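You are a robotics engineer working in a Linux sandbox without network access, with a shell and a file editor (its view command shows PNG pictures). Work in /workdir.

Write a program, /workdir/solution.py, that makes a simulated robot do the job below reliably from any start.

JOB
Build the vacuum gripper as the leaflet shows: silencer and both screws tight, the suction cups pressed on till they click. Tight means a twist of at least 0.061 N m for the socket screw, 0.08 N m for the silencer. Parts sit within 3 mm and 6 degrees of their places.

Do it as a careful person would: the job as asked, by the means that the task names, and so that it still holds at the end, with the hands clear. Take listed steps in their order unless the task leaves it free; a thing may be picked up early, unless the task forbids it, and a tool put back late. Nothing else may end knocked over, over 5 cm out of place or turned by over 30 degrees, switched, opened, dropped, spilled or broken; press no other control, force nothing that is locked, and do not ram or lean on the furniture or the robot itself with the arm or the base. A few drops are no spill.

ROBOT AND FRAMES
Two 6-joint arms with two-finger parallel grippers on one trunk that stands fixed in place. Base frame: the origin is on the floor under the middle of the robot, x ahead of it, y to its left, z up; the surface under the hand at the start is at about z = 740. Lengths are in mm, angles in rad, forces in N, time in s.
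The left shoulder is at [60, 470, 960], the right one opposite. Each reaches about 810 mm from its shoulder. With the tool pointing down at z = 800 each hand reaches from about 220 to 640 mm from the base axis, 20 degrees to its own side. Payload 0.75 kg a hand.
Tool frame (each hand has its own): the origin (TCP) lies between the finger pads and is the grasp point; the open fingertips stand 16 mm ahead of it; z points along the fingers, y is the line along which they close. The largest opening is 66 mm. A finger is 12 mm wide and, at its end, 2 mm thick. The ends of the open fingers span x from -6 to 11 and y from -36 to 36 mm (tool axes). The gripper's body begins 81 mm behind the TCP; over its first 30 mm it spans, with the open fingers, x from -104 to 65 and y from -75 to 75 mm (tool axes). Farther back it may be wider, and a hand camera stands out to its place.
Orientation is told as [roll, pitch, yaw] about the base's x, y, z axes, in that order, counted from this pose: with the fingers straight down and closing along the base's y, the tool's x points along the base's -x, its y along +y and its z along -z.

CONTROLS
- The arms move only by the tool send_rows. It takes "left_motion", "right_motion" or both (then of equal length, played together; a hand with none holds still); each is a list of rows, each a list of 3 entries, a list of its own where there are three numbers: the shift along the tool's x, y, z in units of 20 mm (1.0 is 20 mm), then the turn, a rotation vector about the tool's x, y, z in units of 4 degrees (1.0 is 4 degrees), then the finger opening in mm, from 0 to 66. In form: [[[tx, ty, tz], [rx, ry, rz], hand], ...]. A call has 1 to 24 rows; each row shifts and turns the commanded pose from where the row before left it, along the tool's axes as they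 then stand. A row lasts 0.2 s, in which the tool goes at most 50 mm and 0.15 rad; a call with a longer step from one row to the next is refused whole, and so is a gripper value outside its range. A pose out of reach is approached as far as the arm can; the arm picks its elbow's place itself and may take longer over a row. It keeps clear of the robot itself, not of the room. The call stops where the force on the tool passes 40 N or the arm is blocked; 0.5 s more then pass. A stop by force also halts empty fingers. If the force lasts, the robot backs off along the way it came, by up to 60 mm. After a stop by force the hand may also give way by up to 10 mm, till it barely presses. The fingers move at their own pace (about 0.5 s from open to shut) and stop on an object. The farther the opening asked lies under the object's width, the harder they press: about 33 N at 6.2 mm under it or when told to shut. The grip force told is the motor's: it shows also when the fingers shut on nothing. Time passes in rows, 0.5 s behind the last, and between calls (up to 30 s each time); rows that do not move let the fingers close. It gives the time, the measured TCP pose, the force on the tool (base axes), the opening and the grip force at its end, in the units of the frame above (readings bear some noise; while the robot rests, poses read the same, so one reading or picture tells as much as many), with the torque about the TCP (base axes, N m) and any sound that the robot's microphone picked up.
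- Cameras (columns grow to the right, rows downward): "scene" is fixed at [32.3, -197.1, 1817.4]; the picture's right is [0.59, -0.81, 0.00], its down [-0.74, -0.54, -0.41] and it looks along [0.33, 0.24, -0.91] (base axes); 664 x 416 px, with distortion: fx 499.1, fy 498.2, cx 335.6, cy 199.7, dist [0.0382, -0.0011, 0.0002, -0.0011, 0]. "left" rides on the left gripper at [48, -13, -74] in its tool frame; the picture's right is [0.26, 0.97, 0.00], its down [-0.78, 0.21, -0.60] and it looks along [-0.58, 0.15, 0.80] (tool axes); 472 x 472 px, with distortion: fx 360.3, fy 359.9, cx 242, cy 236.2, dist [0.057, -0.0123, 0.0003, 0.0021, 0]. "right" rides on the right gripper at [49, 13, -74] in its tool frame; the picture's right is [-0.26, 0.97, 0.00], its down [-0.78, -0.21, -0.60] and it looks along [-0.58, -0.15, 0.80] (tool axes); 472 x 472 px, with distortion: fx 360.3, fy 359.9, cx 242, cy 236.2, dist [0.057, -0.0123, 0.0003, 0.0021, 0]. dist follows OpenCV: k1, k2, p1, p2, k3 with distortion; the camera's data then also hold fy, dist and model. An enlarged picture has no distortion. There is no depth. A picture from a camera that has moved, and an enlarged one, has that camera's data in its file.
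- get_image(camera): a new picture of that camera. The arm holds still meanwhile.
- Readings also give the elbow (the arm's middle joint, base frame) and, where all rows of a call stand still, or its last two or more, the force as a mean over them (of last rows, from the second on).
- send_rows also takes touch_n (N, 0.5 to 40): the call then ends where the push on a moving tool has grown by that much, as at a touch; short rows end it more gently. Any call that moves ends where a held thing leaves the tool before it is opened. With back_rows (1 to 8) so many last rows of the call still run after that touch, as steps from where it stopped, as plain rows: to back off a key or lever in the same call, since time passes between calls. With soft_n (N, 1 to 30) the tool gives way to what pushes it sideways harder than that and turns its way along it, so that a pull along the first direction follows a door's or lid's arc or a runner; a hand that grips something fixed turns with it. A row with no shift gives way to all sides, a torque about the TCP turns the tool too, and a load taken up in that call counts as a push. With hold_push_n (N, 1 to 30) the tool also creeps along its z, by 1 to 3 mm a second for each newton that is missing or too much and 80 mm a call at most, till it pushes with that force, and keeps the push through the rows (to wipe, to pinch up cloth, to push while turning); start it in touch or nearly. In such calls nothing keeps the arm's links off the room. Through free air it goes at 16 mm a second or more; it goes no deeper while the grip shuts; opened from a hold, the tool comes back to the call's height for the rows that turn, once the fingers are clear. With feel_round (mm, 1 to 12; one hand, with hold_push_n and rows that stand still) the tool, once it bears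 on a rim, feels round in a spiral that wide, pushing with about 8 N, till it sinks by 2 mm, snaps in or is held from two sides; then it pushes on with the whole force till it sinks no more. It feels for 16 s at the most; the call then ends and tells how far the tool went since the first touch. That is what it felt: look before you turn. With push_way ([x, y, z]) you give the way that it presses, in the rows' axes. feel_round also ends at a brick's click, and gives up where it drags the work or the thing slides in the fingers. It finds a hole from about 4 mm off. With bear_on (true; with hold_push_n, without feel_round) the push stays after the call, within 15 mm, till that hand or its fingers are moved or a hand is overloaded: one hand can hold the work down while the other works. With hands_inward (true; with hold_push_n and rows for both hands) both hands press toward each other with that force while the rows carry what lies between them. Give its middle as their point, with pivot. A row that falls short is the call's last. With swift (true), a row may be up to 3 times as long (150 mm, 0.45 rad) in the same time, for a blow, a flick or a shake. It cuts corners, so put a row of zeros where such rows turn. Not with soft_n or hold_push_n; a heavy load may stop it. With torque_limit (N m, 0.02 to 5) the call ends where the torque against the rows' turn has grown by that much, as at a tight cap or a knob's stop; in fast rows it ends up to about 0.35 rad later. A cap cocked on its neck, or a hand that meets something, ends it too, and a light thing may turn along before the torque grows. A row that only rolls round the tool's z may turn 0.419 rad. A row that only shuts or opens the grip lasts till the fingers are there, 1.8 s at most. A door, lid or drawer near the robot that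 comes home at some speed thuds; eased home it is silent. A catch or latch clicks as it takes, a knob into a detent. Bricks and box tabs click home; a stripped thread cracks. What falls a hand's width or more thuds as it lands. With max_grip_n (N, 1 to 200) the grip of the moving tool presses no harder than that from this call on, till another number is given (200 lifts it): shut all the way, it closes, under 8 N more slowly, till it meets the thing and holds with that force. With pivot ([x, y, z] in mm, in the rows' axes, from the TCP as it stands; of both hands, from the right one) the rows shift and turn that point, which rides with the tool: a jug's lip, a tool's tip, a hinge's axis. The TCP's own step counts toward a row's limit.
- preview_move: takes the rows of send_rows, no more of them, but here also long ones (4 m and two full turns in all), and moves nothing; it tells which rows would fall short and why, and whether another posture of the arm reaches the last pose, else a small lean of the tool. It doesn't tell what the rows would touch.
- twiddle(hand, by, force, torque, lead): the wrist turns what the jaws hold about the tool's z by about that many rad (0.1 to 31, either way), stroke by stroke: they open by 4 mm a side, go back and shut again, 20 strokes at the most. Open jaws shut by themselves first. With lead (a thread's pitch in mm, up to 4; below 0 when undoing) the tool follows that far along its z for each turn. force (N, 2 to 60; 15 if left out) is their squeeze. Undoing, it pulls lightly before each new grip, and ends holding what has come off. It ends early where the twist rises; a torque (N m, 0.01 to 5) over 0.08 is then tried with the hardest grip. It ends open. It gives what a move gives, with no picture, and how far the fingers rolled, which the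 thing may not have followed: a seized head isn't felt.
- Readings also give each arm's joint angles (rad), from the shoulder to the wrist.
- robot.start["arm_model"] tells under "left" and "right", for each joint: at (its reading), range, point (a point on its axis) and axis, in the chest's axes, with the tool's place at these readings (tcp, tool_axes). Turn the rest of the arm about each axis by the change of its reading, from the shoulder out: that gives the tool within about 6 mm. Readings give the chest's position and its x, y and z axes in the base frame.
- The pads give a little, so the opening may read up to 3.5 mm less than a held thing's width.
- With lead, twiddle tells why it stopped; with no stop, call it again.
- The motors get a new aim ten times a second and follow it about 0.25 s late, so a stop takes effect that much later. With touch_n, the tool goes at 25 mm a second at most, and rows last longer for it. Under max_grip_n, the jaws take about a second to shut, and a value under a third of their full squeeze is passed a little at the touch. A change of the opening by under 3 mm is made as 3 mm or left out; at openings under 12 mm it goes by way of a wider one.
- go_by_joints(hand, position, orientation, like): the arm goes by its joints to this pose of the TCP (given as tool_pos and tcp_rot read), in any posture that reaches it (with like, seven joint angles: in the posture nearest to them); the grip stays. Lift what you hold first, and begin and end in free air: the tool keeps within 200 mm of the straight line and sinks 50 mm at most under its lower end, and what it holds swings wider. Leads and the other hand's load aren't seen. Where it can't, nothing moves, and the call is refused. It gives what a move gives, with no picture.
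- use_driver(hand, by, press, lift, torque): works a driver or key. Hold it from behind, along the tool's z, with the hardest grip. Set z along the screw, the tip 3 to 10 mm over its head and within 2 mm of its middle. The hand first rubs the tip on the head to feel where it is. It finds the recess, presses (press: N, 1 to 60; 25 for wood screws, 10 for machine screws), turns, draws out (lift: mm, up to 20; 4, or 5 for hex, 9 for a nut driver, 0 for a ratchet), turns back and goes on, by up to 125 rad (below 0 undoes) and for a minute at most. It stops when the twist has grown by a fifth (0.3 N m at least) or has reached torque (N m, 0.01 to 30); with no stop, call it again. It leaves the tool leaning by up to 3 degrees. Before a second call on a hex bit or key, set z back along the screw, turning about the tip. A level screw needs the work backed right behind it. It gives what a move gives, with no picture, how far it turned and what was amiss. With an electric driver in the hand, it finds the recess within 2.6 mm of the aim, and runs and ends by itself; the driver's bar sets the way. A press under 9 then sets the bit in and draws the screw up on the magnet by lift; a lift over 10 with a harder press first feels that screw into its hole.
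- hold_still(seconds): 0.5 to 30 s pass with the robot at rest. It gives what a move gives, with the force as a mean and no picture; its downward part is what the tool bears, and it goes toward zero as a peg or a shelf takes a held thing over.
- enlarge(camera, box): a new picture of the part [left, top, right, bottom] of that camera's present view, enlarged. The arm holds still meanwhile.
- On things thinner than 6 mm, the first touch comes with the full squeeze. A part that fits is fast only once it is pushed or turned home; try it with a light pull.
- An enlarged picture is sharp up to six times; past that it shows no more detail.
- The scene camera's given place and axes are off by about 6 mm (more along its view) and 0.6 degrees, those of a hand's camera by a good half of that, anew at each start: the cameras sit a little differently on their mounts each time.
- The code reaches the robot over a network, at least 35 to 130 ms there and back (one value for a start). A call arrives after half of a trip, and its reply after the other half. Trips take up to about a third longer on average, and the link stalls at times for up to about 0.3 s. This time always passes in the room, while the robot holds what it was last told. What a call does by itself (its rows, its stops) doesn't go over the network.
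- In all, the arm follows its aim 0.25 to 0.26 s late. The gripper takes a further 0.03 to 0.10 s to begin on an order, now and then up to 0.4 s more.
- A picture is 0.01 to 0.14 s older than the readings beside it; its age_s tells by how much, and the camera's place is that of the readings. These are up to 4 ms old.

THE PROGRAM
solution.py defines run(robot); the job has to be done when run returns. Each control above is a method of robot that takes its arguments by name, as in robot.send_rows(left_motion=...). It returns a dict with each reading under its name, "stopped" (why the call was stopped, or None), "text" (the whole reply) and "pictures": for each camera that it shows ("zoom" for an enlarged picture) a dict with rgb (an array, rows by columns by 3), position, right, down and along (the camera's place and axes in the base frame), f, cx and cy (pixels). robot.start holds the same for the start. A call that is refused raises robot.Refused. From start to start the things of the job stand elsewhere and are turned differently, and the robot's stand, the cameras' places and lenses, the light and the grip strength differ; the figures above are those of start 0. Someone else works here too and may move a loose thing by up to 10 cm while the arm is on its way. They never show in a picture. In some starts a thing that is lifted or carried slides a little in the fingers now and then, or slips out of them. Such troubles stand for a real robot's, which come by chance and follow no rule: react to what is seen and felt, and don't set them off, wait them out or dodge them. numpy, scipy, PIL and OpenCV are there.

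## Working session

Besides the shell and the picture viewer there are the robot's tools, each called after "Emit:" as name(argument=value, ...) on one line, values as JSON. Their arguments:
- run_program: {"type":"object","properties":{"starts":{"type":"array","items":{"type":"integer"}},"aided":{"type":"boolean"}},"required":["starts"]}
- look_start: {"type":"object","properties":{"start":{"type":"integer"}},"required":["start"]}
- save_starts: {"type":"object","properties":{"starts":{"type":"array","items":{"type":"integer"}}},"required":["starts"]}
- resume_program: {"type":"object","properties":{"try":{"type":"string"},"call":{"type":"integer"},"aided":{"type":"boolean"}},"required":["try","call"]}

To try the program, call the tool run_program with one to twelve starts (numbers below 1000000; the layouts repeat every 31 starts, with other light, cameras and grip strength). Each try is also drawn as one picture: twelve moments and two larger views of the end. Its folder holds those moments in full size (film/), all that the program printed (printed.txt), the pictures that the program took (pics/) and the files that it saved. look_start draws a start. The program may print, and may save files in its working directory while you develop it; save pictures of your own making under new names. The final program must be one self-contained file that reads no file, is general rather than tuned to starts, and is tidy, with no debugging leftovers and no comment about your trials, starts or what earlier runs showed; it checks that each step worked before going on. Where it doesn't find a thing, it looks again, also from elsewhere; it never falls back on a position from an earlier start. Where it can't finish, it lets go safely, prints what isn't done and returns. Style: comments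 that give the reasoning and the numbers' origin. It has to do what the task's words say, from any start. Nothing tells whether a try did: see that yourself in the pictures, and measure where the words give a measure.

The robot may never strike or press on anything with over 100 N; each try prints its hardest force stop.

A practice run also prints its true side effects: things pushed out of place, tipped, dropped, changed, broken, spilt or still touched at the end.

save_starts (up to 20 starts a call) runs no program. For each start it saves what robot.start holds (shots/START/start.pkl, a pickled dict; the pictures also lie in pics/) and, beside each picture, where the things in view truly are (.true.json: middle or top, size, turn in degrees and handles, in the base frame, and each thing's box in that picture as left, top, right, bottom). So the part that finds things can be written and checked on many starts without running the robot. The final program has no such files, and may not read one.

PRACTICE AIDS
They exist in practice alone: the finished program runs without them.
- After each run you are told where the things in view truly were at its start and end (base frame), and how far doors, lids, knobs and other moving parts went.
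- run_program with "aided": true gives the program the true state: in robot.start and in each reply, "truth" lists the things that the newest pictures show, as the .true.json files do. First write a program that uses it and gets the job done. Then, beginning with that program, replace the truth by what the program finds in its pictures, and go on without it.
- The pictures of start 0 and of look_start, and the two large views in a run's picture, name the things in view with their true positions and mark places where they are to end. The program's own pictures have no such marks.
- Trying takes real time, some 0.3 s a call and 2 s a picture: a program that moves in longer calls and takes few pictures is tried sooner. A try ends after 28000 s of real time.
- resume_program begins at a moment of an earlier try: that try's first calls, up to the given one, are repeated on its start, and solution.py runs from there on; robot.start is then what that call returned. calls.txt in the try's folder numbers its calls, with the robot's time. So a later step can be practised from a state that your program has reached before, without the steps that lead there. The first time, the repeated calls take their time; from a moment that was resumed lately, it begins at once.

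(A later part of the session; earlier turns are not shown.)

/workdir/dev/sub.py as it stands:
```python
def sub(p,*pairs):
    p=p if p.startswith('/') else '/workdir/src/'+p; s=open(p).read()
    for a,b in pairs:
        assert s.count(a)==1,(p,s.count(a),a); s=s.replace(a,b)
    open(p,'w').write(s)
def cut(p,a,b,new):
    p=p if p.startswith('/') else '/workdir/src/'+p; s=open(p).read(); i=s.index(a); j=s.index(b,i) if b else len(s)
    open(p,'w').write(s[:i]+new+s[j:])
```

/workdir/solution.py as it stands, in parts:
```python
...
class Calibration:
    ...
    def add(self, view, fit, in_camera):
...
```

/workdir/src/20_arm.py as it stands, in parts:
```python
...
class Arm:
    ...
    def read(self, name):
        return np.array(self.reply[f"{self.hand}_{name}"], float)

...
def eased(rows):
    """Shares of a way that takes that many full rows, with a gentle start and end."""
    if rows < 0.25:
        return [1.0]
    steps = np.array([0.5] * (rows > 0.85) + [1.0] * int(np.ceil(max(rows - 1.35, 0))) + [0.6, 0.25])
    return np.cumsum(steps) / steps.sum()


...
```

```bash
cd /workdir && cat src/70_handle.py src/80_job.py dev/hooks.py dev/x_full.py dev/build.py
```

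```text
# ---------------------------------------------------------------------------------------------
# Fetching a part
# ---------------------------------------------------------------------------------------------


class Moved(Trouble):
    """Things are no longer where they were seen."""


def climb(hand, pose, height):
    """Poses straight up from this one, drawn in toward the shoulder only where the reach ends."""
    poses, limit = [pose], max(stretch(hand, pose), 575)
    while pose[2, 3] < height - 1:
        pose = raised(pose, min(height - pose[2, 3], 40))
        while stretch(hand, pose) > limit + 4:
            wrist = apply(pose, -HAND * UP)
            pose = shifted(pose, 2 * unit((shoulder(hand) - wrist) * (1, 1, 0)))
        poses.append(pose)
    return poses


def travel(arm, bench, target, rest=1):
    """Go up, over and down to a pose in the open, at the lowest height that leaves room."""
    points = hand_points(round(max(arm.grip, arm.opening)))
    if arm.held:
        points = np.r_[points, apply(arm.held.pose, np.concatenate(arm.held.kind.hulls())[::5])]

    def risk(height):
        up, down = climb(arm.hand, arm.pose, height), climb(arm.hand, target, height)[::-1]
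        ends = [backward(arm.hand, pose) for pose in (up[-1], down[0])]
        room = min(gaps(arm, forward(arm.hand, q), points, bench.things).min() for q in np.linspace(*ends, 25))
        return max(35 - room, 0) + height / 100, [up, down[:1], down]

    _, legs = min(map(risk, (TABLE, 880, 930, 990, HIGH)), key=lambda route: route[0])
    arm.swing(*[leg for leg in legs if len(leg) > 1 or leg is legs[1]], rest=rest)


def park(arm, bench):
    if length(arm.pose[:3, 3] - parked(arm.hand)[:3, 3]) > 30:
        travel(arm, bench, parked(arm.hand), rest=0)


def locate(part, view):
    """Correct a resting part's pose by a close picture."""
    kind, before = part.kind, part.middle
    seen = inverse(view.camera) @ part.pose
    seen = best_shift(view, kind.plane(view), view.fingers, kind.outline(seen), seen, 7, 20)
    found = Thing(kind, view.camera @ seen)
    fit = fit_resting(found, [view], (5, 3, 2, 1, 0.6) if kind is KEEPER else (2, 1.2, 0.6), (3, 3, 3))
    score = 1 if kind is SCREW else likeness(found, [view])
    if kind is not KEEPER:
        # A small part's size tells its distance poorly; its height is known better than that.
        ray, doubt = unit(found.middle - view.camera[:3, 3]), np.array([4, 4, 1.2])
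        slide = (before - found.middle) @ (ray / doubt**2) / length(ray / doubt) ** 2
        found.pose = shifted(found.pose, slide * ray)
    log('locate', found.middle - before, fit.x, fit.count, '%.2f %.2f' % (fit.share, score))  #DEV
    if fit.share < 0.4 or score < 0.6 or length(found.middle - before) > 9:
        raise Moved(f"the {kind.name} is not where it was seen")
    part.pose = found.pose


def pick(bench, move):
    arm, part = move.arm, move.part
    hold = inverse(move.pick) @ part.pose
    park(arm.other, bench)
    arm.grip = move.grasp.opening
    travel(arm, bench, backed(move.pick))
    wide = arm.look()
    close = wide if part.kind is KEEPER else arm.look(part.middle, 32)
    if bench.take_stock([wide]):
        raise Moved("something has been moved")
    locate(part, close)
    tool = part.pose @ inverse(hold)
    arm.settle(backed(tool), within=2.0)
    arm.line(tool, pace=14)
    arm.settle(tool, within=0.8, tries=3)
    miss = apply(inverse(arm.pose), tool[:3, 3])
    log('at grasp', miss)  #DEV
    if length(miss) > 3.5:
        raise Trouble(f"the hand did not get to the {part.kind.name}")
    arm.set_grip(0)
    log('width', arm.opening, arm.read('gripper_force'), apply(inverse(arm.pose), tool[:3, 3]))  #DEV
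    if not 0.6 * move.grasp.width < arm.opening < move.grasp.width + 3:
        arm.set_grip(move.grasp.opening)
        raise Trouble(f"the fingers missed the {part.kind.name}")
    # The fingers have centred the part between them.
    arm.held = Thing(part.kind, shifted(hold, miss * (1, 0, 1)))
    bench.remove(part)
    arm.line(raised(arm.pose, STAND_OFF), pace=12)


def check_hold(arm, view):
    """Correct the held part's pose: it can slide between the pads and swivel about their normal."""
    kind, pad = arm.held.kind, np.array([PAD_X, 0, TIP - 6])
    start, tool = shifted(arm.held.pose, -pad), view.tool
    fit, pose = fit_part(kind, [view], lambda x: tool @ frame(turn_by(x[3:]), pad + x[:3]) @ start,
                         (0.7, 0.3, 0.7, 0.005, 0.02, 0.005), (4, 2.5, 1.5, 0.8))
    trace_hold(arm, fit, pose)  #DEV
    if fit.share > 0.5:
        arm.held.pose = inverse(tool) @ pose


def body_as_seen(bench, view):
    """The body's pose as this posture of the arm has it, which cancels what is left of its errors."""
    body, held = bench.body.pose, view.arm.held
    covers = bench.fitted + ([Thing(held.kind, view.tool @ held.pose)] if held else [])
    hidden = np.any([thing.silhouette(view) for thing in covers] + [view.fingers], 0)
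    fit, in_camera = fit_body(view, body, (4, 2, 1), (1.0, 0.001), hidden)
    log('body', fit.x * (1, 1, 1, 57, 57, 57), fit.count, '%.2f' % fit.share)  #DEV
    return view.camera @ in_camera if fit.count > 25 and fit.share > 0.55 else body


def holding_at(arm, goal, near):
    """The tool pose, close to near, that has the held part at goal."""
    held = near @ arm.held.pose
    if arm.held.kind is KEEPER:
        turn = goal[:3, :3] @ about_z(np.pi * (goal[:3, 0] @ held[:3, 0] < 0))
    else:
        turn = turn_onto(held[:3, 2], goal[:3, 2]) @ held[:3, :3]
    return frame(turn, goal[:3, 3]) @ inverse(arm.held.pose)


def bring_over(bench, move, height):
    """Carry the held part to that height above its goal, and see how it sits in the fingers now."""
    arm, kind = move.arm, move.part.kind
    travel(arm, bench, raised(holding_at(arm, move.goal.pose, move.put), height))
    if arm.opening < 0.5 * move.grasp.width:
        raise Trouble(f"the {kind.name} has slipped out of the fingers")
    wide = arm.look()
    check_hold(arm, wide if kind is KEEPER else arm.look(apply(arm.pose, arm.held.middle), 30))
    return wide


def let_go(move):
    arm = move.arm
    arm.press(arm.pose, 0, rows=2, rest=0)
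    arm.held = None
    arm.set_grip(move.grasp.opening)
    arm.line(backed(arm.pose), pace=14)


def set_down(bench, move):
    """Stand the held part on the mat, for another grasp."""
    bring_over(bench, move, 25)
    arm = move.arm
    tool = holding_at(arm, move.goal.pose, move.put)
    arm.line(raised(tool, 3), pace=10)
    arm.settle(raised(tool, 3), within=1.0)
    sink(arm, tool, 6, [2])
    part = Thing(move.part.kind, arm.pose @ arm.held.pose)
    part.pose = frame(move.goal.pose[:3, :3], (*part.pose[:2, 3], move.goal.pose[2, 3]))
    let_go(move)
    bench.others.append(part)


# ---------------------------------------------------------------------------------------------
# Fitting a part
# ---------------------------------------------------------------------------------------------


class Seating:
    """How a kind of part goes on the body.

    mouths are where its foot first meets the seats, in the body's axes. It is let go at one depth
    below that and then lies at another; forces are the pushes to try in turn where it sticks.
    """

    def __init__(self, mouths, release, lies, forces):
        self.mouths, self.release, self.lies, self.forces = np.array(mouths), release, lies, forces


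SEATINGS = {
    SILENCER: Seating([PORT], 3.5, 3.5, [3, 6]),
    STEM: Seating(STEM_HOLES, 16, 16, [3, 8, 14]),
    KEEPER: Seating([36 * UP], 33, 33, [3, 8]),  # over the stems' tips, down on the bosses
    SCREW: Seating(SCREW_HOLES + 8 * UP, 22, 28, [2, 5]),
    CUP: Seating(STEM_HOLES + 36 * UP, 8, 8, [3, 10, 17, 23, 28]),
}
# Where else to try when a part meets the rim: two rings about the aim.
SEARCH = [np.zeros(3)] + [radius * about_z(2 * np.pi * i / count)[:, 0]
                          for radius, count in ((1.3, 5), (2.6, 9)) for i in range(0, 2 * count, 2)]


def sink(arm, mouth, depth, forces):
    """Lower the tool from a pose in small steps, pushing harder where it sticks; return how far."""
    sunk = -3.0
    for force in forces:
        while True:
            before, step = sunk, 2.5 if sunk < 4 else 6
            arm.press(raised(mouth, -min(max(sunk, 0) + step, depth + 1)), force, rest=0)
            sunk = mouth[2, 3] - arm.pose[2, 3]
            log('  sink', force, arm.pose[:3, 3] - mouth[:3, 3], arm.read('contact_force'), arm.opening)  #DEV
            if "snap" in arm.sounds or sunk > depth - 0.5 and arm.held.kind is not CUP:
                return sunk
            if sunk < before + 0.8:
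                break
    return sunk


def insert(bench, move):
    """Put the held part in its seat and let go of it."""
    arm, kind = move.arm, move.part.kind
    seating = SEATINGS[kind]
    view = bring_over(bench, move, seating.release + 22)
    goal = body_as_seen(bench, view) @ inverse(bench.body.pose) @ move.goal.pose
    aim = raised(holding_at(arm, goal, arm.pose), seating.release)
    arm.sounds = ""
    for offset in SEARCH:
        mouth = shifted(aim, offset)
        arm.line(raised(mouth, 3), pace=10)
        arm.settle(raised(mouth, 3))
        trace_hover(arm, mouth, bench)  #DEV
        sunk = sink(arm, mouth, seating.release, seating.forces)
        if "snap" in arm.sounds if kind is CUP else sunk > 0.55 * seating.release:
            break
    else:
        raise Trouble(f"the {kind.name} did not go in")
    let_go(move)
    part = Thing(kind, raised(move.goal.pose, seating.release - seating.lies))
    trace_seated(arm, part, bench)  #DEV
    return part


# ---------------------------------------------------------------------------------------------
# Tightening with the fingers, as the leaflet shows no tool
# ---------------------------------------------------------------------------------------------


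class Thread:
    """A threaded part: how far it screws in, its head's width, where the fingertips go, and the
    twist in N m that it is to bear."""

    def __init__(self, travel, width, tips, twist):
        self.travel, self.width, self.tips, self.twist = travel, width, tips, twist


THREADS = {SILENCER: Thread(3.0, 19, 32, 0.08), SCREW: Thread(5.0, 8.5, 32.5, 0.061)}


def turning_pose(hand, spot, lean, opening, off_axis, roll):
    """A tool pose that leans away from the shoulder, with its lowest fingertip level with a spot.

    The spot lies off_axis along the tool's x; the tips keep that high while it rolls to either side.
    """
    turn = tool_turn(bearing(spot - shoulder(hand)), lean)
    tool = frame(turn, spot - turn @ (off_axis, 0, TIP))
    corners = [(x, side * opening / 2, TIP) for x in TIP_X for side in (1, -1)]
    return raised(tool, spot[2] - apply(tool @ frame(about_z(roll)), corners)[:, 2].min())


def tighten(arms, bench, part):
    """Turn a part stroke by stroke until the fingers slip on it with more than the asked twist."""
    thread = THREADS[part.kind]
    opening, spot = thread.width + 7, apply(part.pose, UP * (thread.tips - thread.travel))
    cost, lean, arm = min(((posture_cost(arm.hand, turning_pose(arm.hand, spot, lean, opening, 0, 0), 592)
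                            + 40 * lean, lean, arm) for arm in arms for lean in np.arange(0, 0.7, 0.01)),
                          key=lambda way: way[0])
    if np.isinf(cost):
        raise Trouble(f"the {part.kind.name} is out of reach")
    # As a leaning hand rolls, one finger rises and the other falls; their splay takes up only so much.
    widest = min(np.arcsin(min(SPLAY / max(np.sin(lean), 1e-3), 1)), 1.2)
    park(arm.other, bench)
    arm.grip = opening
    travel(arm, bench, backed(turning_pose(arm.hand, spot, lean, opening, 0, 0), 35))
    spot = apply(body_as_seen(bench, arm.look()) @ inverse(bench.body.pose), spot)
    idle = np.mean([arm.roll((opening, 0.08)) for _ in range(6)][1:])  # the wrist's own friction
    log('tighten', arm.hand, 'lean', lean, 'idle', idle)  #DEV

    turned, firm, near_home = 0.0, 0, False
    while firm < 2:
        if turned > 75:
            raise Trouble(f"the {part.kind.name} does not get tight")
        # Long strokes run it down. Short ones, with the head in the pads' middle, twist hardest.
        half, off_axis = (0.25, PAD_X) if near_home else (widest, PAD_X * np.cos(widest))
        tool = turning_pose(arm.hand, spot, lean, opening, off_axis, half)
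        start = tool @ frame(about_z(-half))
        miss = arm.pose[:3, 3] - tool[:3, 3]
        if length(miss[:2]) > 1.4 or abs(miss[2]) > 1.6:
            arm.roll((opening, turn_vector(arm.pose[:3, :3].T @ start[:3, :3])[2]))
            arm.line(raised(start, 3), pace=12)
            arm.settle(raised(start, 3))
            arm.line(start, pace=2, free=False)
            arm.press(arm.pose, 0, rows=1, rest=0)
            log('  took', arm.pose[:3, 3] - tool[:3, 3])  #DEV
        back = (opening, turn_vector(arm.pose[:3, :3].T @ start[:3, :3])[2])
        if near_home:
            twists = [arm.roll(back, (0, 0.18))] + [arm.roll((0, 0.08)) for _ in range(4)]
        else:
            twists = [arm.roll(back, (0, 2 * half))]
        twist, holds = np.mean(twists) - idle, arm.opening > 0.6 * thread.width
        turned += 2 * half
        firm = firm + 1 if near_home and holds and twist > thread.twist + 0.015 else 0
        trace_stroke(arm, part, tool, turned, twist)  #DEV
        near_home = twist > 0.04 or not holds
    arm.set_grip(opening)
    arm.line(backed(arm.pose, 35), pace=14)
    part.pose = raised(part.pose, -thread.travel)


# ---------------------------------------------------------------------------------------------
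# The job
# ---------------------------------------------------------------------------------------------


class Job:
    def __init__(self, robot):
        self.arms = left, right = [Arm(robot, hand) for hand in SIDE]
        left.other, right.other = right, left
        self.bench = None
        self.tight = []
        self.surveys = 0
        self.unsure = False  # whether things may have moved since the last look around

    def get_bearings(self):
        views = []
        self.arms[1].swing([parked("right")], rest=0)
        for arm in self.arms:
            own = survey(arm)
            arm.swing([parked(arm.hand)], rest=0)
            balance_on_table(arm, own)
            views += own
        self.bench = Bench(calibrate(self.arms, views).body)
        self.bench.map_out(views)

    def look_around(self):
        """Map the bench anew, each time from other places."""
        self.surveys += 1
        views = []
        for arm in self.arms:
            park(arm, self.bench)
        for arm in self.arms:
            arm.grip = OPEN
            views += survey(arm, aside=0.15 * np.sin(2 * self.surveys))
            for pose in calibration_poses(arm, self.bench.body.pose):
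                arm.swing([pose])
                views.append(arm.look())
            arm.swing([parked(arm.hand)], rest=0)
        self.bench.map_out(views)
        self.unsure = False

    def free_seats(self, kind):
        seating = SEATINGS[kind]
        seats = [Thing(kind, self.bench.body.pose @ frame(place=mouth - seating.release * UP))
                 for mouth in seating.mouths]
        return [seat for seat in seats if not any(part.kind is kind and length(part.middle - seat.middle) < 20
                                                  for part in self.bench.fitted)]

    def step(self):
        """Do the next thing in the leaflet's order; tell whether there was one."""
        bench = self.bench
        for kind in PARTS:
            if seats := self.free_seats(kind):
                if self.unsure or bench.missing(kind):
                    self.look_around()
                move = next_move(self.arms, bench, seats)
                pick(bench, move)
                if move.goal in seats:
                    bench.fitted.append(insert(bench, move))
                else:
                    set_down(bench, move)
                return True
            for part in bench.fitted:
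                if part.kind is kind and kind in THREADS and part not in self.tight:
                    tighten(self.arms, bench, part)
                    self.tight.append(part)
                    return True
        return False

    def back_off(self):
        for arm in self.arms:
            if arm.pose[2, 3] < 900:
                arm.held = None
                arm.set_grip(max(arm.grip, min(arm.opening + 14, OPEN)))
                arm.line(backed(arm.pose), pace=14)

    def work(self):
        troubles = 0
        while troubles < 5:
            try:
                trace_step(self)  #DEV
                if not self.step():
                    return
            except Trouble as trouble:
                log('TROUBLE', trouble)  #DEV
                troubles += 1
                self.unsure = True
                self.back_off()


def run(robot):
    job = Job(robot)
    job.get_bearings()
    job.work()
    for arm in job.arms:
        park(arm, job.bench)
import pickle, time, base64, sys, io
np.set_printoptions(precision=2, suppress=True, linewidth=170)
DEV = dict(n=0, calls=0, t=0, save=True, log=None)
def log(*a):
    if DEV['log'] is None: DEV['log'] = open('log.txt', 'w') if DEV['save'] else sys.stdout
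    print('[%d %.0fs v%d]' % (DEV['calls'], DEV['t'], DEV['n']), *a, file=DEV['log'], flush=True)
def trace_view(v):
    DEV['n'] += 1; v.n = DEV['n']
    if DEV['save']:
        pickle.dump(dict(raw=v.raw, f=v.f, centre=v.centre, reading=v.reading, opening=v.opening, hand=v.arm.hand, offsets=v.arm.offsets, mount=v.arm.mount, given=v.arm.given_mount, wb=v.arm.white_balance, truth=DEV['spy'].truth, held=v.arm.held and (v.arm.held.kind.name, v.arm.held.pose)), open('v%03d.pkl' % v.n, 'wb'))
def trace_fit(fit, sights, outline):
    for view, plane, hidden, pose in sights(fit.x):
        im = getattr(view, 'im', None)
        if im is None:
            im = view.im = view.raw[:, :, ::-1].copy()
        px, _ = outline_in(view, outline(pose), pose); ok = view.shows(px, hidden)
        for p, o in zip(px, ok):
            if o: cv2.circle(im, (int(p[0]*8), int(p[1]*8)), 6, (255, 0, 255), -1, cv2.LINE_AA, 3)
        cv2.imwrite(('' if DEV['save'] else '/workdir/tmp/') + 'o%03d.jpg' % view.n, im, [1, 95])
def trace_send(a):
    if DEV['save']:
        with open('sends.pkl', 'ab') as f: pickle.dump((DEV['calls'], a.hand, backward(a.hand, a.aim), a.reading, a.way, a.read('contact_force'), a.read('ft_torque'), a.opening), f)
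def trace_calibration(c):
    m = c.misses(c.x)[24:]
    log('calib body', c.body[:2, 3], 'yaw %.2f' % np.degrees(c.x[2]), 'n', len(c.sightings), 'rms %.2f' % np.sqrt((m**2).mean()), 'tips', m[6*len(c.sightings):])
    for a in c.arms: log('   ', a.hand, np.degrees(a.offsets), a.mount[:3, 3] - a.given_mount[:3, 3])
class Spy:
    def __init__(s, robot): s.robot = robot; s.start = robot.start; s.Refused = robot.Refused; s.truth = robot.start.get('truth'); s.verbose = False
    def __getattr__(s, name):
        f = getattr(s.robot, name)
        def g(**kw):
            DEV['calls'] += 1
            r = f(**kw); DEV['t'] = r.get('time', DEV['t'])
            if r.get('truth'):
                s.truth = r['truth']; DEV['T'] = DEV.get('T', []) + [t for t in s.truth if not any(u['centre'] == t['centre'] for u in DEV.get('T', []))]
            if 'time' in r:
                h = kw.get('hand') or ('left' if 'left_motion' in kw else 'right')
                extra = {k: v for k, v in r.items() if not k.startswith(('left_', 'right_', 'chest')) and k not in ('text', 'time', 'truth', 'pictures') and 'joints allow' not in k and v}
                opts = {k: v for k, v in kw.items() if 'motion' not in k}
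                if s.verbose or extra or name != 'send_rows':
                    log('  >', name[:7], h[0], len(kw.get(h + '_motion', [])), opts or '', r[h + '_tool_pos'], 'F', r[h + '_contact_force'], 'Tz', r[h + '_ft_torque'][2], 'w', r[h + '_grip_width'], r[h + '_gripper_force'], extra or '')
            return r
        return g
    def true(s, name, near=None):
        L = [t for t in s.truth or [] if t['name'] == name]
        if near is not None: L.sort(key=lambda t: length(np.array(t['centre'])[:2] - near[:2]))
        return L
class _P(pickle.Pickler):
    def persistent_id(s, o): return 'robot' if isinstance(o, Spy) else o.name if isinstance(o, Kind) else None
    def reducer_override(s, o):
        if isinstance(o, type) and globals().get(o.__name__) is o and o.__module__ == __name__: return getattr, (DEV['spy'], 'cls_' + o.__name__)
        return NotImplemented
def checkpoint(obj, name):
    b = io.BytesIO(); _P(b).dump((obj, DEV['calls'], DEV['n'], {h: {k: v for k, v in p.items()} for h, p in DEV['spy'].start['pictures'].items() if h != 'scene'}))
    import zlib; open('ck_%s_%d.pkl' % (name, DEV['calls']), 'wb').write(zlib.compress(b.getvalue())); log('checkpoint', name)
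def spy(robot):
    s = DEV['spy'] = Spy(robot)
    for k, v in list(globals().items()):
        if isinstance(v, type): s.__dict__['cls_' + k] = v
    s.start = dict(s.start)
    s.start['pictures'] = {h: dict(p, rgb=np.zeros_like(p['rgb']) if h != 'scene' else p['rgb']) for h, p in s.start['pictures'].items()}
    return s
def restore(s, data=None):
    import zlib
    u = pickle.Unpickler(io.BytesIO(zlib.decompress(data or base64.b64decode(STATE)))); u.persistent_load = lambda n: s if n == 'robot' else next(k for k in list(globals().values()) + BOARDS if isinstance(k, Kind) and k.name == n)
    obj, DEV['calls'], DEV['n'], s.start['pictures'] = u.load()
    return obj
def trace_move(m, cost, seats):
    h = m.arm.hand; tl = lambda T: '%.0f/%.0f' % (np.degrees(np.arccos(-T[2, 2])), stretch(h, T))
    log('MOVE', m.part.kind.name, h, m.part.middle.round(), '->', m.goal.middle.round(), '' if m.goal in seats else 'RELAY', 'w', m.grasp.width, 'cost %.1f' % cost, 'pick', tl(m.pick), backward(h, m.pick)[3:].round(1), 'put', tl(m.put), backward(h, m.put)[3:].round(1))
TN = {'stem': 'brass stem', 'screw': 'socket screw'}
def true_of(kind, near):
    L = DEV['spy'].true(TN.get(kind.name, kind.name), near)
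    return L and '%s t%s y%s' % (np.array(L[0]['centre']), L[0]['tilt'], L[0]['yaw'])
def trace_hold(arm, fit, pose):
    m = Thing(arm.held.kind, pose).middle
    log('hold', fit.x * (1, 1, 1, 57, 57, 57), fit.count, '%.2f' % fit.share, m, 't%.1f' % np.degrees(np.arccos(pose[2, 2])), true_of(arm.held.kind, m))
def trace_hover(arm, mouth, bench): log('hover', arm.pose[:3, 3] - mouth[:3, 3])
def trace_seated(arm, part, bench):
    arm.look(); arm.look(part.middle, 35); log('seated', part.middle, true_of(part.kind, part.middle))
def trace_stroke(arm, part, tool, turned, twist):
    if DEV['spy'].truth: arm.look(apply(arm.pose, (3, 0, 14)), 15)
    log('  stroke %.1f twist %.3f w %.1f' % (turned, twist, arm.opening), arm.pose[:3, 3] - tool[:3, 3], true_of(part.kind, part.middle))
def trace_step(job):
    if not DEV.get('first'): DEV['first'] = 1; pickle.dump((DEV.get('T'), list(range(1, DEV['n'] + 1))), open('truth.pkl', 'wb'))
    checkpoint(job, 'j')
_run = run
def run(robot):
    robot = spy(robot)
    try:
        if 'STATE' in globals():
            job = restore(robot); DEV['first'] = 1
            for a in job.arms: a.reply = robot.robot.start
            job.work()
        else: _run(robot)
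    except Exception:
        import traceback; log(traceback.format_exc()); print('CRASH')
    log('END')
import sys,glob,re,base64,os
# build.py            -> final (no #DEV lines);  build.py devfile [state.pkl] -> with dev hooks
src=''.join(open(f).read() for f in sorted(glob.glob('/workdir/src/*.py')))
if len(sys.argv)>1:
    src+=open('/workdir/dev/hooks.py').read()
    if len(sys.argv)>2: src+='\nSTATE=%r\n'%base64.b64encode(open(sys.argv[2],'rb').read())
    src+=open(sys.argv[1]).read()
else:
    src=''.join(l for l in src.splitlines(True) if not l.rstrip().endswith('#DEV')).rstrip()+'\n'
open(os.environ.get('OUT','/workdir/solution.py'),'w').write(src)
compile(src,'solution.py','exec')
```

```bash
cd /workdir && cat > dev/names.py <<'EOF'
# crude check for undefined globals, unknown attributes and unused definitions in solution.py
import ast,builtins,symtable,sys,re
src=open(sys.argv[1] if len(sys.argv)>1 else '/workdir/solution.py').read()
top=symtable.symtable(src,'s','exec'); G={s.get_name() for s in top.get_symbols() if s.is_assigned() or s.is_imported() or s.is_namespace()}
used=set()
def walk(t):
    for s in t.get_symbols():
        if s.is_referenced() and (s.is_global() or t is top):
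            used.add(s.get_name())
            if s.get_name() not in G and not hasattr(builtins,s.get_name()): print('undefined',s.get_name(),'in',t.get_name())
    for c in t.get_children(): walk(c)
walk(top)
print('unused:',sorted(G-used-{'run'}))
tree=ast.parse(src)
defs={n.name for n in ast.walk(tree) if isinstance(n,ast.FunctionDef)}|{n.attr for n in ast.walk(tree) if isinstance(n,ast.Attribute) and isinstance(n.ctx,ast.Store)}
loads={n.attr for n in ast.walk(tree) if isinstance(n,ast.Attribute) and isinstance(n.ctx,ast.Load)}
import numpy as np,cv2,itertools,functools
from scipy import ndimage
from scipy.spatial.transform import Rotation
known=set().union(*[dir(o) for o in (np,np.ndarray,np.linalg,cv2,itertools,functools,ndimage,Rotation,list,dict,str,set)])
print('unknown attrs:',sorted(loads-defs-known)); print('unused attrs:',sorted(defs-loads-G-{n.id for n in ast.walk(tree) if isinstance(n,ast.Name)}))
EOF
python3 - <<'EOF'
exec(open('/workdir/dev/sub.py').read())
sub('20_arm.py',("[0.5] * (rows > 0.85)","[0.5] * int(rows > 0.85)"))
EOF
python3 dev/build.py dev/x_full.py && python3 dev/names.py; cat dev/lg.sh
```

```text
undefined STATE in restore
unused: ['time', 'wrapped']
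unknown attrs: ['BytesIO', 'Pickler', 'SPREAD', 'Unpickler', '__dict__', '__module__', 'b64decode', 'decompress', 'enlarge', 'format_exc', 'getvalue', 'stdout', 'write']
unused attrs: ['__getattr__', 'persistent_id', 'persistent_load', 'reducer_override']
#!/bin/bash
# compact log: merges verbose call lines
sed -E 's/  > send_ro [lr] [0-9]+ +\[[^]]*\]//; s/ Tz [-0-9.]+//; s/ +/ /g' /workdir/runs/$1/log.txt | awk '/^\[[0-9]+ [0-9]+s v[0-9]+\] F \[/{sub(/^\[[^]]*\]/,""); p=$0; next} {print $0 p; p=""}' | cut -c1-${2:-260}
```

Emit:
run_program(starts=[0], aided=true)

```text
start 0: the program ran to its end; ended at 2074 s after 1680 calls; force stops 0; side effects: none; picture: runs/025_start0/film.png
truly, at the start (base frame, mm): brass stem middle [553.0, 286.0, 766.0], turned -51.0 degrees; brass stem middle [224.0, 187.0, 766.0], turned 107.0 degrees; brass stem middle [360.0, 11.0, 766.0], turned 155.0 degrees; brass stem middle [336.0, 332.0, 766.0], turned -69.0 degrees; keeper middle [440.0, 98.0, 756.0], turned -90.0 degrees; suction cup middle [299.0, 21.0, 754.0], turned -154.0 degrees; suction cup middle [307.0, -134.0, 754.0], turned 48.0 degrees; suction cup middle [328.0, -470.0, 754.0], turned -114.0 degrees; silencer middle [245.0, 46.0, 761.0], turned -133.0 degrees; silencer block middle [270.0, -200.0, 747.0], turned -90.0 degrees; stem board middle [310.0, 170.0, 751.0], turned -90.0 degrees; leaflet middle [638.0, -12.0, 873.0], turned -98.0 degrees; peg board middle [310.0, -360.0, 747.0], turned -90.0 degrees; hex driver middle [479.0, -428.0, 807.0], turned -91.0 degrees; screw block middle [480.0, -389.0, 755.0], turned -91.0 degrees
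truly, at the end (base frame, mm): brass stem middle [361.0, -48.0, 812.0], turned -86.0 degrees; brass stem middle [429.0, -48.0, 812.0], turned -101.0 degrees; brass stem middle [429.0, -152.0, 812.0], turned 106.0 degrees; brass stem middle [361.0, -152.0, 812.0], turned 79.0 degrees; keeper middle [394.0, -100.0, 809.0], turned -90.0 degrees; suction cup middle [429.0, -48.0, 844.0], turned 172.0 degrees; suction cup middle [361.0, -152.0, 844.0], turned 5.0 degrees; suction cup middle [361.0, -48.0, 844.0], turned -103.0 degrees; suction cup middle [429.0, -152.0, 844.0], turned 177.0 degrees; socket screw middle [395.0, -76.0, 799.0], turned -125.0 degrees; silencer middle [395.0, -212.0, 806.0], turned -179.0 degrees; hex driver middle [479.0, -427.0, 807.0], turned -91.0 degrees; peg board middle [310.0, -360.0, 747.0], turned -90.0 degrees; screw block middle [480.0, -389.0, 755.0], turned -91.0 degrees; silencer block middle [270.0, -200.0, 747.0], turned -90.0 degrees; stem board middle [310.0, 170.0, 751.0], turned -90.0 degrees
```

```bash
cd /workdir; grep -v "sink\|candidate\|checkpoint" runs/025_start0/log.txt | sed 's/  */ /g' | cut -c1-200 | head -230
```

```text
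[35 46s v16] calib body [ 396.43 -102.07] yaw -90.02 n 3 rms 0.38 tips [ 0. 0.02 0. 0.09 -0.04 -0.01]
[35 46s v16] left [-0.28 -0.03 0.25 -0.67 -0.83 0.02] [1.02 0.48 0.95]
[35 46s v16] right [-1.1 -0.56 0.67 2.12 -0.16 0.77] [1.98 0.15 2.52]
[37 50s v17] cal view (256, np.float64(0.9846153846153847))
[39 52s v18] cal view (239, np.float64(0.9192307692307692))
[41 55s v19] cal view (252, np.float64(0.9692307692307692))
[43 57s v20] cal view (257, np.float64(0.9884615384615385))
[45 59s v21] cal view (251, np.float64(0.9653846153846154))
[48 66s v22] cal view (252, np.float64(0.9692307692307692))
[50 69s v23] cal view (248, np.float64(0.9538461538461539))
[52 72s v24] cal view (259, np.float64(0.9961538461538462))
[54 73s v25] cal view (260, np.float64(1.0))
[56 76s v26] cal view (242, np.float64(0.9958847736625515))
[57 79s v26] calib body [395.58 -99.02] yaw -90.08 n 13 rms 0.67 tips [-0.26 0.51 -0.08 0.68 0.37 0.09]
[57 79s v26] left [ 0.24 -0.13 0.01 -1.03 0.08 0.63] [1.58 0.9 1.28]
[57 79s v26] right [-0.87 -0.26 0.2 2.44 -0.06 1.17] [2.01 0.14 2.49]
[57 79s v26] leaflet 0.38543287
[57 79s v26] peg board 0.8785124
[57 79s v26] stem board 0.77351475
[57 79s v26] silencer block 0.77441525
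[57 79s v26] screw block 0.8588403
[57 79s v26] keeper 0.81712973
[57 79s v26] MOVE silencer right [245. 47. 760.] -> [ 395. -211. 808.] w 19 cost 0.0 pick 0/553 [ 0. 1.2 -0.1] put 0/432 [0. 0.9 0.1]
[60 102s v28] locate [ 0.72 -0.3 0. ] [ 0.24 0.76 -2.01 -0. ] 77 0.97 0.98
[63 106s v28] at grasp [ 0.49 -0.44 -0.33]
[64 107s v28] width 17.5 32.6 [ 0.26 -1.9 -1.37]
[68 113s v30] hold [-0.34 -0.06 0.41 -0.03 -0.97 -0. ] 42 0.84 [ 395.55 -211.19 837.06] t0.9 [ 395. -212. 836.] t0 y-179.0
[68 113s v30] body [ 0.56 0.22 0.55 -0.01 0.01 -0. ] 43 0.98
[73 120s v30] hover [-1.14 -1.1 2.26]
[81 128s v30] hover [-0.26 -0.29 2.45]
[88 135s v32] seated [ 395.43 -211.02 808.5 ] [ 395. -212. 809.] t0 y-179.0
[90 137s v33] body [ 0.25 0.5 0.27 -0.01 0.01 -0.01] 51 0.91
[96 141s v33] tighten right lean 0.0 idle 0.01600684342187487
[104 152s v33] took [ 0.24 -0.78 -0.48]
[106 154s v34] stroke 2.4 twist -0.004 w 17.3 [-2.09 -0.83 -0.88] [ 395. -212. 808.] t0 y43.0
[114 164s v34] took [-1.42 0. 1.32]
[116 167s v35] stroke 4.8 twist 0.105 w 17.5 [-1.12 -1.19 0.92] [ 395. -212. 808.] t0 y-94.0
[124 177s v35] took [ 0.05 -0.58 -0.1 ]
[130 181s v36] stroke 5.3 twist -0.009 w 17.5 [-0.34 -0.68 -0.3 ] [ 395. -212. 808.] t0 y-123.0
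[138 191s v36] took [-0.25 -0.67 0.03]
[140 193s v37] stroke 7.7 twist -0.005 w 17.5 [-1.65 -0.92 -0.05] [ 395. -212. 807.] t0 y103.0
[144 200s v37] took [ 0.96 0.23 -0.16]
[146 202s v38] stroke 10.1 twist 0.007 w 17.5 [-0.88 -1.39 -0.36] [ 395. -212. 807.] t0 y-38.0
[152 210s v38] took [-0.24 -0.16 1.04]
[154 212s v39] stroke 12.5 twist 0.035 w 17.5 [-0.96 -1.21 0.95] [ 395. -212. 807.] t0 y-176.0
[162 223s v39] took [-1.18 -1.24 -0.78]
[164 226s v40] stroke 14.9 twist -0.015 w 17.5 [-2.25 -0.71 -0.94] [ 395. -212. 806.] t0 y47.0
[172 236s v40] took [-1.09 0. -0.81]
[174 238s v41] stroke 17.3 twist -0.007 w 17.5 [-1.02 -1.39 -1.24] [ 395. -212. 806.] t0 y-91.0
[179 245s v41] took [-2.14 0.36 -0.55]
[181 248s v42] stroke 19.7 twist 0.184 w 17.7 [ 0.05 -2.15 -0.47] [ 395. -212. 806.] t0 y-179.0
[186 254s v42] took [0.09 1.07 1.85]
[192 259s v43] stroke 20.2 twist 0.290 w 17.5 [2.11 0.43 2.54] [ 395. -212. 806.] t0 y-179.0
[198 266s v43] took [1.74 2.32 3.06]
[204 271s v44] stroke 20.7 twist 0.268 w 17.5 [4.46 1.59 3.67] [ 395. -212. 806.] t0 y-179.0
[206 274s v44] MOVE stem left [225. 187. 766.] -> [430. -47. 812.] w 12.5 cost 1.2 pick 24/413 [0.1 1.2 0.1] put 24/553 [0.1 0.8 2.8]
[210 286s v46] locate [0.22 1.67 0.02] [-0.32 -0.06 0.02 0. ] 69 1.00 0.95
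[213 290s v46] at grasp [-0.12 -0.24 -0.6 ]
[214 291s v46] width 10.8 32.3 [ 0.17 0.33 -0.57]
[219 301s v48] hold [ 0.12 0. 0.15 -0.02 -0.39 -0.01] 28 1.00 [429.56 -46.49 843.77] t1.1 [429. -49. 843.] t1 y-96.0
[219 301s v48] body [-1.64 1.08 -1.04 0. 0.01 0.05] 52 0.95
[224 307s v48] hover [-0.96 1.39 1.21]
[236 320s v50] seated [429.65 -47.07 811.5 ] [429. -48. 812.] t0 y-96.0
[236 320s v50] MOVE stem right [361. 12. 766.] -> [ 430. -151. 812.] w 12.5 cost 0.5 pick 8/547 [ 0.1 1. -0.6] put 8/467 [ 0. 0.9 -0.1]
[240 334s v52] locate [ 0.46 -0.31 -0.01] [ 0.21 0.41 -1.19 -0. ] 90 0.90 0.97
[245 340s v52] at grasp [0.4 1.04 0.19]
[246 341s v52] width 10.8 33.0 [0.7 0.74 0.15]
[250 348s v54] hold [ 0.23 -0.15 0.76 -0.32 -0.29 0.04] 70 1.00 [ 429.03 -152.92 851.71] t0.8 [ 428. -154. 851.] t1 y110.0
[250 348s v54] body [0.24 0.63 0.14 0. 0. 0.01] 54 0.89
[253 352s v54] hover [0.11 0.42 3.05]
[264 362s v56] seated [ 429.51 -151.07 811.5 ] [ 429. -152. 812.] t0 y109.0
[264 362s v56] MOVE stem left [336. 331. 766.] -> [ 362. -151. 812.] w 12.5 cost 1.9 pick 40/446 [0. 1.4 0. ] put 40/564 [-0.5 0.6 -2.4]
[268 372s v58] locate [-0.26 2.11 0.05] [-0.2 -0.13 -0.15 -0. ] 82 0.95 0.97
[272 377s v58] at grasp [-0.24 0.34 0.23]
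[273 378s v58] width 10.8 33.0 [-0.3 0.58 -0.2 ]
[278 390s v60] hold [-0.08 0.13 -0.21 -0.03 -0.01 -0.03] 27 1.00 [ 361.31 -149.28 843.05] t0.9 [ 360. -151. 844.] t1 y88.0
[278 390s v60] body [-2.17 1.08 -0.9 -0. 0. 0.01] 36 1.00
[283 396s v60] hover [-0.39 -1.25 5.36]
[291 403s v62] seated [ 361.51 -150.98 811.5 ] [ 361. -152. 812.] t0 y87.0
[291 403s v62] MOVE stem left [554. 286. 766.] -> [362. -47. 812.] w 12.5 cost 0.6 pick 16/473 [ 0. 0.6 -0.1] put 16/548 [-0. 0.9 0.1]
[295 414s v64] locate [1.53 1.65 0.07] [-0.42 0.19 0.46 -0. ] 114 0.98 0.97
[300 420s v64] at grasp [ 0.12 -1.36 0.34]
[301 421s v64] width 10.8 33.0 [ 0.39 -2.01 0.36]
[305 428s v66] hold [ 0.49 0.1 -1.55 0.52 0.15 -0.15] 89 0.97 [359.52 -45.38 850.49] t0.4 [358. -47. 851.] t1 y-85.0
[305 428s v66] body [-0.64 0.71 -0.14 -0.02 0.02 -0. ] 87 0.99
[310 434s v66] hover [ 0.21 -1. 5.95]
[320 444s v68] seated [361.65 -46.98 811.5 ] [361. -48. 812.] t0 y-87.0
[320 444s v68] MOVE keeper left [440. 98. 756.] -> [396. -99. 808.] w 26 cost 4.3 pick 24/420 [-0.6 0.6 1.4] put 24/566 [-0.4 1.1 1.3]
[322 450s v69] locate [0.52 2.25 0.68] [ 0.11 0.18 -0.61 -0.01] 164 0.98 0.88
[326 454s v69] at grasp [-0.02 -0.42 -0.42]
[327 455s v69] width 25.3 32.9 [-0.01 1.16 -0.21]
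[330 461s v70] hold [-0.21 -0.11 0.29 -0.08 1.96 -0.21] 86 0.84 [396.43 -99.43 860.33] t2.0 [ 395. -101. 860.] t2 y-90.0
[330 461s v70] body [-1.07 0.65 -0.39 0.02 -0.02 0.02] 43 0.93
[335 468s v70] hover [ 0.1 -0.66 3. ]
[347 480s v72] seated [395.58 -99.02 808.5 ] [ 395. -100. 809.] t0 y-90.0
[347 480s v72] MOVE screw right [ 480. -343. 763.] -> [396. -75. 810.] w 8.5 cost 0.8 pick 0/443 [ 0. 0.9 -0.5] put 0/527 [0. 1.2 0.1]
[351 493s v74] locate [ 1.16 -0.09 0.03] [ 1.96 1.39 -5.01 0. ] 28 0.44 1.00
[354 498s v74] at grasp [-0.17 -0.22 -0.59]
[355 498s v74] width 7.0 33.1 [-0.79 -0.45 -0.99]
[359 505s v76] hold [-0.1 -0.27 0.3 0.33 -0.28 0. ] 28 0.82 [395.52 -75.4 851.57] t0.7 [394. -77. 854.] t1 y-91.0
[359 505s v76] body [ 0.19 0.42 -0.71 -0. -0. -0.01] 28 1.00
[364 511s v76] hover [0.26 0.81 3.15]
[373 520s v78] seated [395.61 -75.02 803.5 ] [395. -76. 804.] t0 y-81.0
[373 520s v78] MOVE screw right [ 480. -376. 763.] -> [ 396. -123. 810.] w 8.5 cost 1.2 pick 8/438 [-0.2 0.9 2. ] put 8/463 [-0. 0.9 0. ]
[377 529s v80] locate [-0.67 -1.76 0.08] [-0.28 -2.8 -5.58 0. ] 33 0.48 1.00
[380 534s v80] at grasp [-0.05 0.03 -0.7 ]
[381 535s v80] width 7.2 33.1 [-0.04 -0.47 -0.7 ]
[386 545s v82] hold [-0.3 0.42 0.75 -0.01 -0.93 0. ] 29 0.69 [ 395.81 -121.64 852.61] t0.7 [ 395. -124. 854.] t1 y44.0
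[386 545s v82] body [ 0.34 0.32 -0.12 -0. 0. -0. ] 36 1.00
[391 551s v82] hover [-1.29 0.79 -0.43]
[402 562s v84] seated [ 395.55 -123.02 803.5 ] [ 395. -124. 804.] t0 y36.0
[404 564s v85] body [ 0.53 0.38 -0.5 0. -0. -0. ] 29 1.00
[410 569s v85] tighten right lean 0.0 idle 0.020041991973982043
[418 579s v85] took [0.33 0.38 1.37]
[420 581s v86] stroke 2.4 twist 0.020 w 6.8 [-0.2 -1.29 0.76] [395. -76. 803.] t0 y139.0
[422 586s v87] stroke 4.8 twist 0.020 w 6.8 [-0.8 -0.99 0.76] [395. -76. 803.] t0 y2.0
[424 590s v88] stroke 7.2 twist -0.049 w 7.2 [-1.11 -0.89 0.86] [395. -76. 803.] t0 y-136.0
[432 600s v88] took [0.16 0.77 0.78]
[434 602s v89] stroke 9.6 twist 0.011 w 6.8 [ 0.41 -1.23 0.74] [395. -76. 803.] t0 y81.0
[436 606s v90] stroke 12.0 twist 0.010 w 6.8 [ 0.23 -1.22 0.76] [395. -76. 802.] t0 y-56.0
[438 611s v91] stroke 14.4 twist 0.050 w 7.0 [-0.07 -1.33 0.75] [395. -76. 802.] t0 y171.0
[446 620s v91] took [-1.12 -0.69 0.7 ]
[452 625s v92] stroke 14.9 twist -0.018 w 7.0 [-0.73 -1.29 0.99] [395. -76. 802.] t0 y140.0
[454 628s v93] stroke 17.3 twist 0.051 w 6.8 [ 0.11 -1.16 0.89] [395. -76. 802.] t0 y5.0
[458 634s v93] took [-1.23 -0.18 0.9 ]
[464 638s v94] stroke 17.8 twist 0.012 w 7.2 [-0.23 -1.08 0.8 ] [395. -76. 802.] t0 y-23.0
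[466 642s v95] stroke 20.2 twist -0.020 w 6.8 [ 1.09 -1.56 0.78] [395. -76. 801.] t0 y-164.0
[474 652s v95] took [0.34 0.17 1.27]
[476 655s v96] stroke 22.6 twist 0.020 w 7.0 [-0.89 -1. 0.56] [395. -76. 801.] t0 y59.0
[478 659s v97] stroke 25.0 twist 0.029 w 7.2 [ 0.42 -1.52 0.75] [395. -76. 801.] t0 y-81.0
[483 666s v97] took [-1.69 -0.17 0.99]
[485 669s v98] stroke 27.4 twist 0.031 w 7.0 [ 0.03 -1.37 1. ] [395. -76. 800.] t0 y141.0
[487 673s v99] stroke 29.8 twist 0.020 w 6.8 [-0.47 -1.18 0.8 ] [395. -76. 800.] t0 y7.0
[489 677s v100] stroke 32.2 twist -0.010 w 7.0 [-0.37 -1.29 0.79] [395. -76. 800.] t0 y-128.0
[491 681s v101] stroke 34.6 twist 0.000 w 7.0 [ 0.04 -1.38 1.2 ] [395. -76. 799.] t0 y93.0
[493 685s v102] stroke 37.0 twist -0.010 w 6.8 [-0.05 -1.39 0.8 ] [395. -76. 799.] t0 y-44.0
[495 690s v103] stroke 39.4 twist 0.060 w 6.8 [-1.47 -0.88 1.1 ] [395. -76. 799.] t0 y-108.0
[503 700s v103] took [-1.73 -0.6 0.68]
[509 704s v104] stroke 39.9 twist 0.058 w 6.7 [-0.95 -1.31 0.96] [395. -76. 799.] t0 y-109.0
[517 714s v104] took [1.32 1.02 1.15]
[523 718s v105] stroke 40.4 twist 0.052 w 6.8 [1.71 0.5 0.93] [395. -76. 799.] t0 y-110.0
[531 728s v105] took [1.9 1.96 4.08]
[537 732s v106] stroke 40.9 twist -0.048 w 6.3 [3.5 1.82 4.84] [395. -76. 799.] t0 y-109.0
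[542 739s v106] took [0.33 0.11 1.09]
[544 741s v107] stroke 43.3 twist 0.070 w 6.8 [-0.2 -1.05 1.19] [395. -76. 799.] t0 y-111.0
[550 749s v107] took [-0.2 1.11 0.82]
[556 754s v108] stroke 43.8 twist 0.056 w 6.7 [1.08 0.01 1.1 ] [395. -76. 799.] t0 y-111.0
[562 759s v109] stroke 44.3 twist 0.048 w 6.7 [1.49 0.39 1.39] [395. -76. 799.] t0 y-111.0
[567 765s v109] took [-1.22 1. 1.8 ]
[573 770s v110] stroke 44.8 twist 0.064 w 6.5 [ 0.26 -0.29 2.48] [395. -76. 799.] t0 y-111.0
[581 780s v110] took [1.48 0.78 1.97]
[587 784s v111] stroke 45.3 twist 0.044 w 6.5 [1.89 0.97 2.57] [395. -76. 799.] t0 y-112.0
[591 789s v111] took [1.23 1.78 2.02]
[597 794s v112] stroke 45.8 twist 0.070 w 6.5 [2.43 0.99 2.83] [395. -76. 799.] t0 y-112.0
[602 800s v112] took [1.22 0.86 0.99]
[608 804s v113] stroke 46.3 twist 0.046 w 6.8 [2.03 0.95 1.19] [395. -76. 799.] t0 y-113.0
[616 814s v113] took [0.42 0.07 0.9 ]
[622 818s v114] stroke 46.8 twist 0.050 w 6.8 [ 0.43 -0.32 1.22] [395. -76. 799.] t0 y-113.0
[628 824s v115] stroke 47.3 twist 0.054 w 6.8 [ 0.62 -0.62 1.21] [395. -76. 799.] t0 y-113.0
[634 829s v116] stroke 47.8 twist 0.048 w 6.8 [ 0.72 -0.43 1.3 ] [395. -76. 799.] t0 y-113.0
[640 835s v117] stroke 48.3 twist 0.048 w 6.7 [ 0.93 -0.13 1.71] [395. -76. 799.] t0 y-113.0
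[648 844s v117] took [-0.09 0.7 2.01]
[654 848s v118] stroke 48.8 twist 0.017 w 6.3 [ 0.99 -0.2 2.81] [395. -76. 799.] t0 y-113.0
[662 858s v118] took [-0.36 0.1 0.79]
[664 861s v119] stroke 51.2 twist 0.050 w 6.8 [ 2.14 -2. 0.79] [395. -76. 799.] t0 y-114.0
[670 869s v119] took [-1.06 -0.59 1.17]
[676 873s v120] stroke 51.7 twist 0.034 w 6.8 [-0.46 -0.79 1.26] [395. -76. 799.] t0 y-114.0
[678 877s v121] stroke 54.1 twist 0.030 w 6.8 [ 3.98 -2.71 0.93] [395. -76. 799.] t0 y-115.0
[686 887s v121] took [-0.88 0.39 0.86]
[688 890s v122] stroke 56.5 twist 0.039 w 6.8 [ 0.7 -1.51 1.14] [395. -76. 799.] t0 y-115.0
[695 899s v122] took [-0.38 0.41 0.88]
[697 901s v123] stroke 58.9 twist 0.050 w 6.8 [ 1.09 -1.79 0.96] [395. -76. 799.] t0 y-116.0
[705 911s v123] took [0.3 1.39 1.1 ]
[711 915s v124] stroke 59.4 twist 0.056 w 6.8 [1.39 0.68 1.47] [395. -76. 799.] t0 y-116.0
[719 924s v124] took [-0.66 -1.49 0.77]
[725 929s v125] stroke 59.9 twist 0.049 w 6.7 [-0.89 -1.1 1.14] [395. -76. 799.] t0 y-116.0
[733 939s v125] took [-0.12 0.58 0.97]
[739 943s v126] stroke 60.4 twist 0.034 w 6.8 [ 0.35 -0.33 0.94] [395. -76. 799.] t0 y-116.0
[747 953s v126] took [-0.29 -0.4 0.97]
[749 955s v127] stroke 62.8 twist 0.010 w 6.8 [ 1.51 -1.72 0.74] [395. -76. 799.] t0 y-116.0
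[757 965s v127] took [-1.18 -0.22 0.86]
[759 968s v128] stroke 65.2 twist 0.060 w 6.8 [ 1.31 -1.47 0.81] [395. -76. 799.] t0 y-117.0
[765 976s v128] took [-0.62 -0.92 0.77]
[771 980s v129] stroke 65.7 twist 0.030 w 6.8 [-0.42 -1.05 0.95] [395. -76. 799.] t0 y-117.0
[773 984s v130] stroke 68.1 twist 0.059 w 6.8 [ 2.81 -2.16 0.51] [395. -76. 799.] t0 y-115.0
[781 994s v130] took [-0.14 -0.3 0.77]
[787 998s v131] stroke 68.6 twist 0.032 w 6.8 [ 0.46 -0.14 0.94] [395. -76. 799.] t0 y-116.0
[795 1008s v131] took [-0.78 -0.01 0.96]
[797 1010s v132] stroke 71.0 twist 0.040 w 6.8 [-0.2 -1.12 0.94] [395. -76. 799.] t0 y-116.0
[805 1020s v132] took [ 0.36 -0.21 2.17]
[811 1024s v133] stroke 71.5 twist 0.016 w 6.5 [0.96 0.07 2.65] [395. -76. 799.] t0 y-116.0
[819 1034s v133] took [ 1.32 -0.08 1.79]
[821 1037s v134] stroke 73.9 twist -0.040 w 6.5 [ 3.28 -2.27 2.77] [395. -76. 799.] t0 y-118.0
[829 1047s v134] took [-0.48 -0.1 3.38]
[831 1049s v135] stroke 76.3 twist -0.091 w 6.5 [-1.9 -0.73 3.42] [395. -76. 799.] t0 y-119.0
[831 1049s v135] TROUBLE the screw does not get tight
[835 1056s v136] body [-0.04 0.69 -0.62 -0. 0. -0.01] 28 1.00
[841 1061s v136] tighten right lean 0.0 idle 0.014096984473122121
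[849 1071s v136] took [0.84 1.82 2.61]
[851 1074s v137] stroke 2.4 twist 0.066 w 6.3 [ 7.08 -4.42 2.92] [395. -76. 799.] t0 y-120.0
[859 1084s v137] took [-0.55 0.24 1. ]
[865 1088s v138] stroke 2.9 twist 0.062 w 6.8 [ 0.33 -0.67 1.37] [395. -76. 799.] t0 y-120.0
[871 1093s v139] stroke 3.4 twist 0.050 w 6.7 [ 0.94 -0.48 1.48] [395. -76. 799.] t0 y-120.0
[877 1099s v140] stroke 3.9 twist 0.032 w 6.8 [ 0.74 -0.28 1.67] [395. -76. 799.] t0 y-120.0
[882 1105s v140] took [-0.97 0.22 0.91]
[884 1108s v141] stroke 6.3 twist 0.095 w 7.0 [ 1.71 -2.49 0.97] [395. -76. 799.] t0 y-120.0
[892 1118s v141] took [-0.51 0.79 1. ]
[898 1123s v142] stroke 6.8 twist 0.044 w 6.8 [ 0.68 -0.43 1.16] [395. -76. 799.] t0 y-120.0
[904 1128s v143] stroke 7.3 twist 0.056 w 6.7 [ 0.26 -0.91 1.67] [395. -76. 799.] t0 y-120.0
[912 1138s v143] took [-2.3 -1.37 0.95]
[918 1143s v144] stroke 7.8 twist 0.034 w 6.8 [-1.1 -1.59 0.94] [395. -76. 799.] t0 y-120.0
[920 1147s v145] stroke 10.2 twist 0.075 w 7.0 [ 2.75 -2.7 0.82] [395. -76. 799.] t0 y-120.0
[928 1156s v145] took [ 0.77 -0.5 0.99]
[934 1161s v146] stroke 10.7 twist 0.037 w 6.8 [ 0.45 -0.6 1.16] [395. -76. 799.] t0 y-120.0
[939 1168s v146] took [1.42 0.3 1.17]
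[941 1170s v147] stroke 13.1 twist 0.065 w 7.0 [ 2.47 -2.78 1.15] [395. -76. 799.] t0 y-121.0
[945 1176s v147] took [-0.93 0.34 1.43]
[951 1180s v148] stroke 13.6 twist 0.042 w 6.8 [-0.26 -0.95 2.11] [395. -76. 799.] t0 y-121.0
[959 1189s v148] took [-1.06 -1.77 0.88]
[965 1194s v149] stroke 14.1 twist 0.062 w 6.8 [-1.36 -1.87 0.89] [395. -76. 799.] t0 y-121.0
[973 1204s v149] took [-0.03 0.71 0.79]
[979 1208s v150] stroke 14.6 twist 0.053 w 6.8 [ 1.14 -0.42 1.24] [395. -76. 799.] t0 y-121.0
[985 1214s v151] stroke 15.1 twist 0.054 w 6.8 [ 0.94 -0.21 1.65] [395. -76. 799.] t0 y-121.0
[993 1223s v151] took [-0.34 -0.98 0.89]
[999 1228s v152] stroke 15.6 twist 0.036 w 6.8 [-1.17 -1.66 1.08] [395. -76. 799.] t0 y-121.0
[1001 1231s v153] stroke 18.0 twist 0.095 w 7.2 [ 2.47 -2.59 0.84] [395. -76. 799.] t0 y-122.0
[1007 1239s v153] took [ 2.52 -0.31 1.02]
[1013 1244s v154] stroke 18.5 twist 0.044 w 6.8 [1.41 0.1 1.33] [395. -76. 799.] t0 y-122.0
[1019 1252s v154] took [ 0.25 -0.1 2.27]
[1025 1256s v155] stroke 19.0 twist 0.014 w 6.3 [ 0.75 -0.2 2.87] [395. -76. 799.] t0 y-122.0
```

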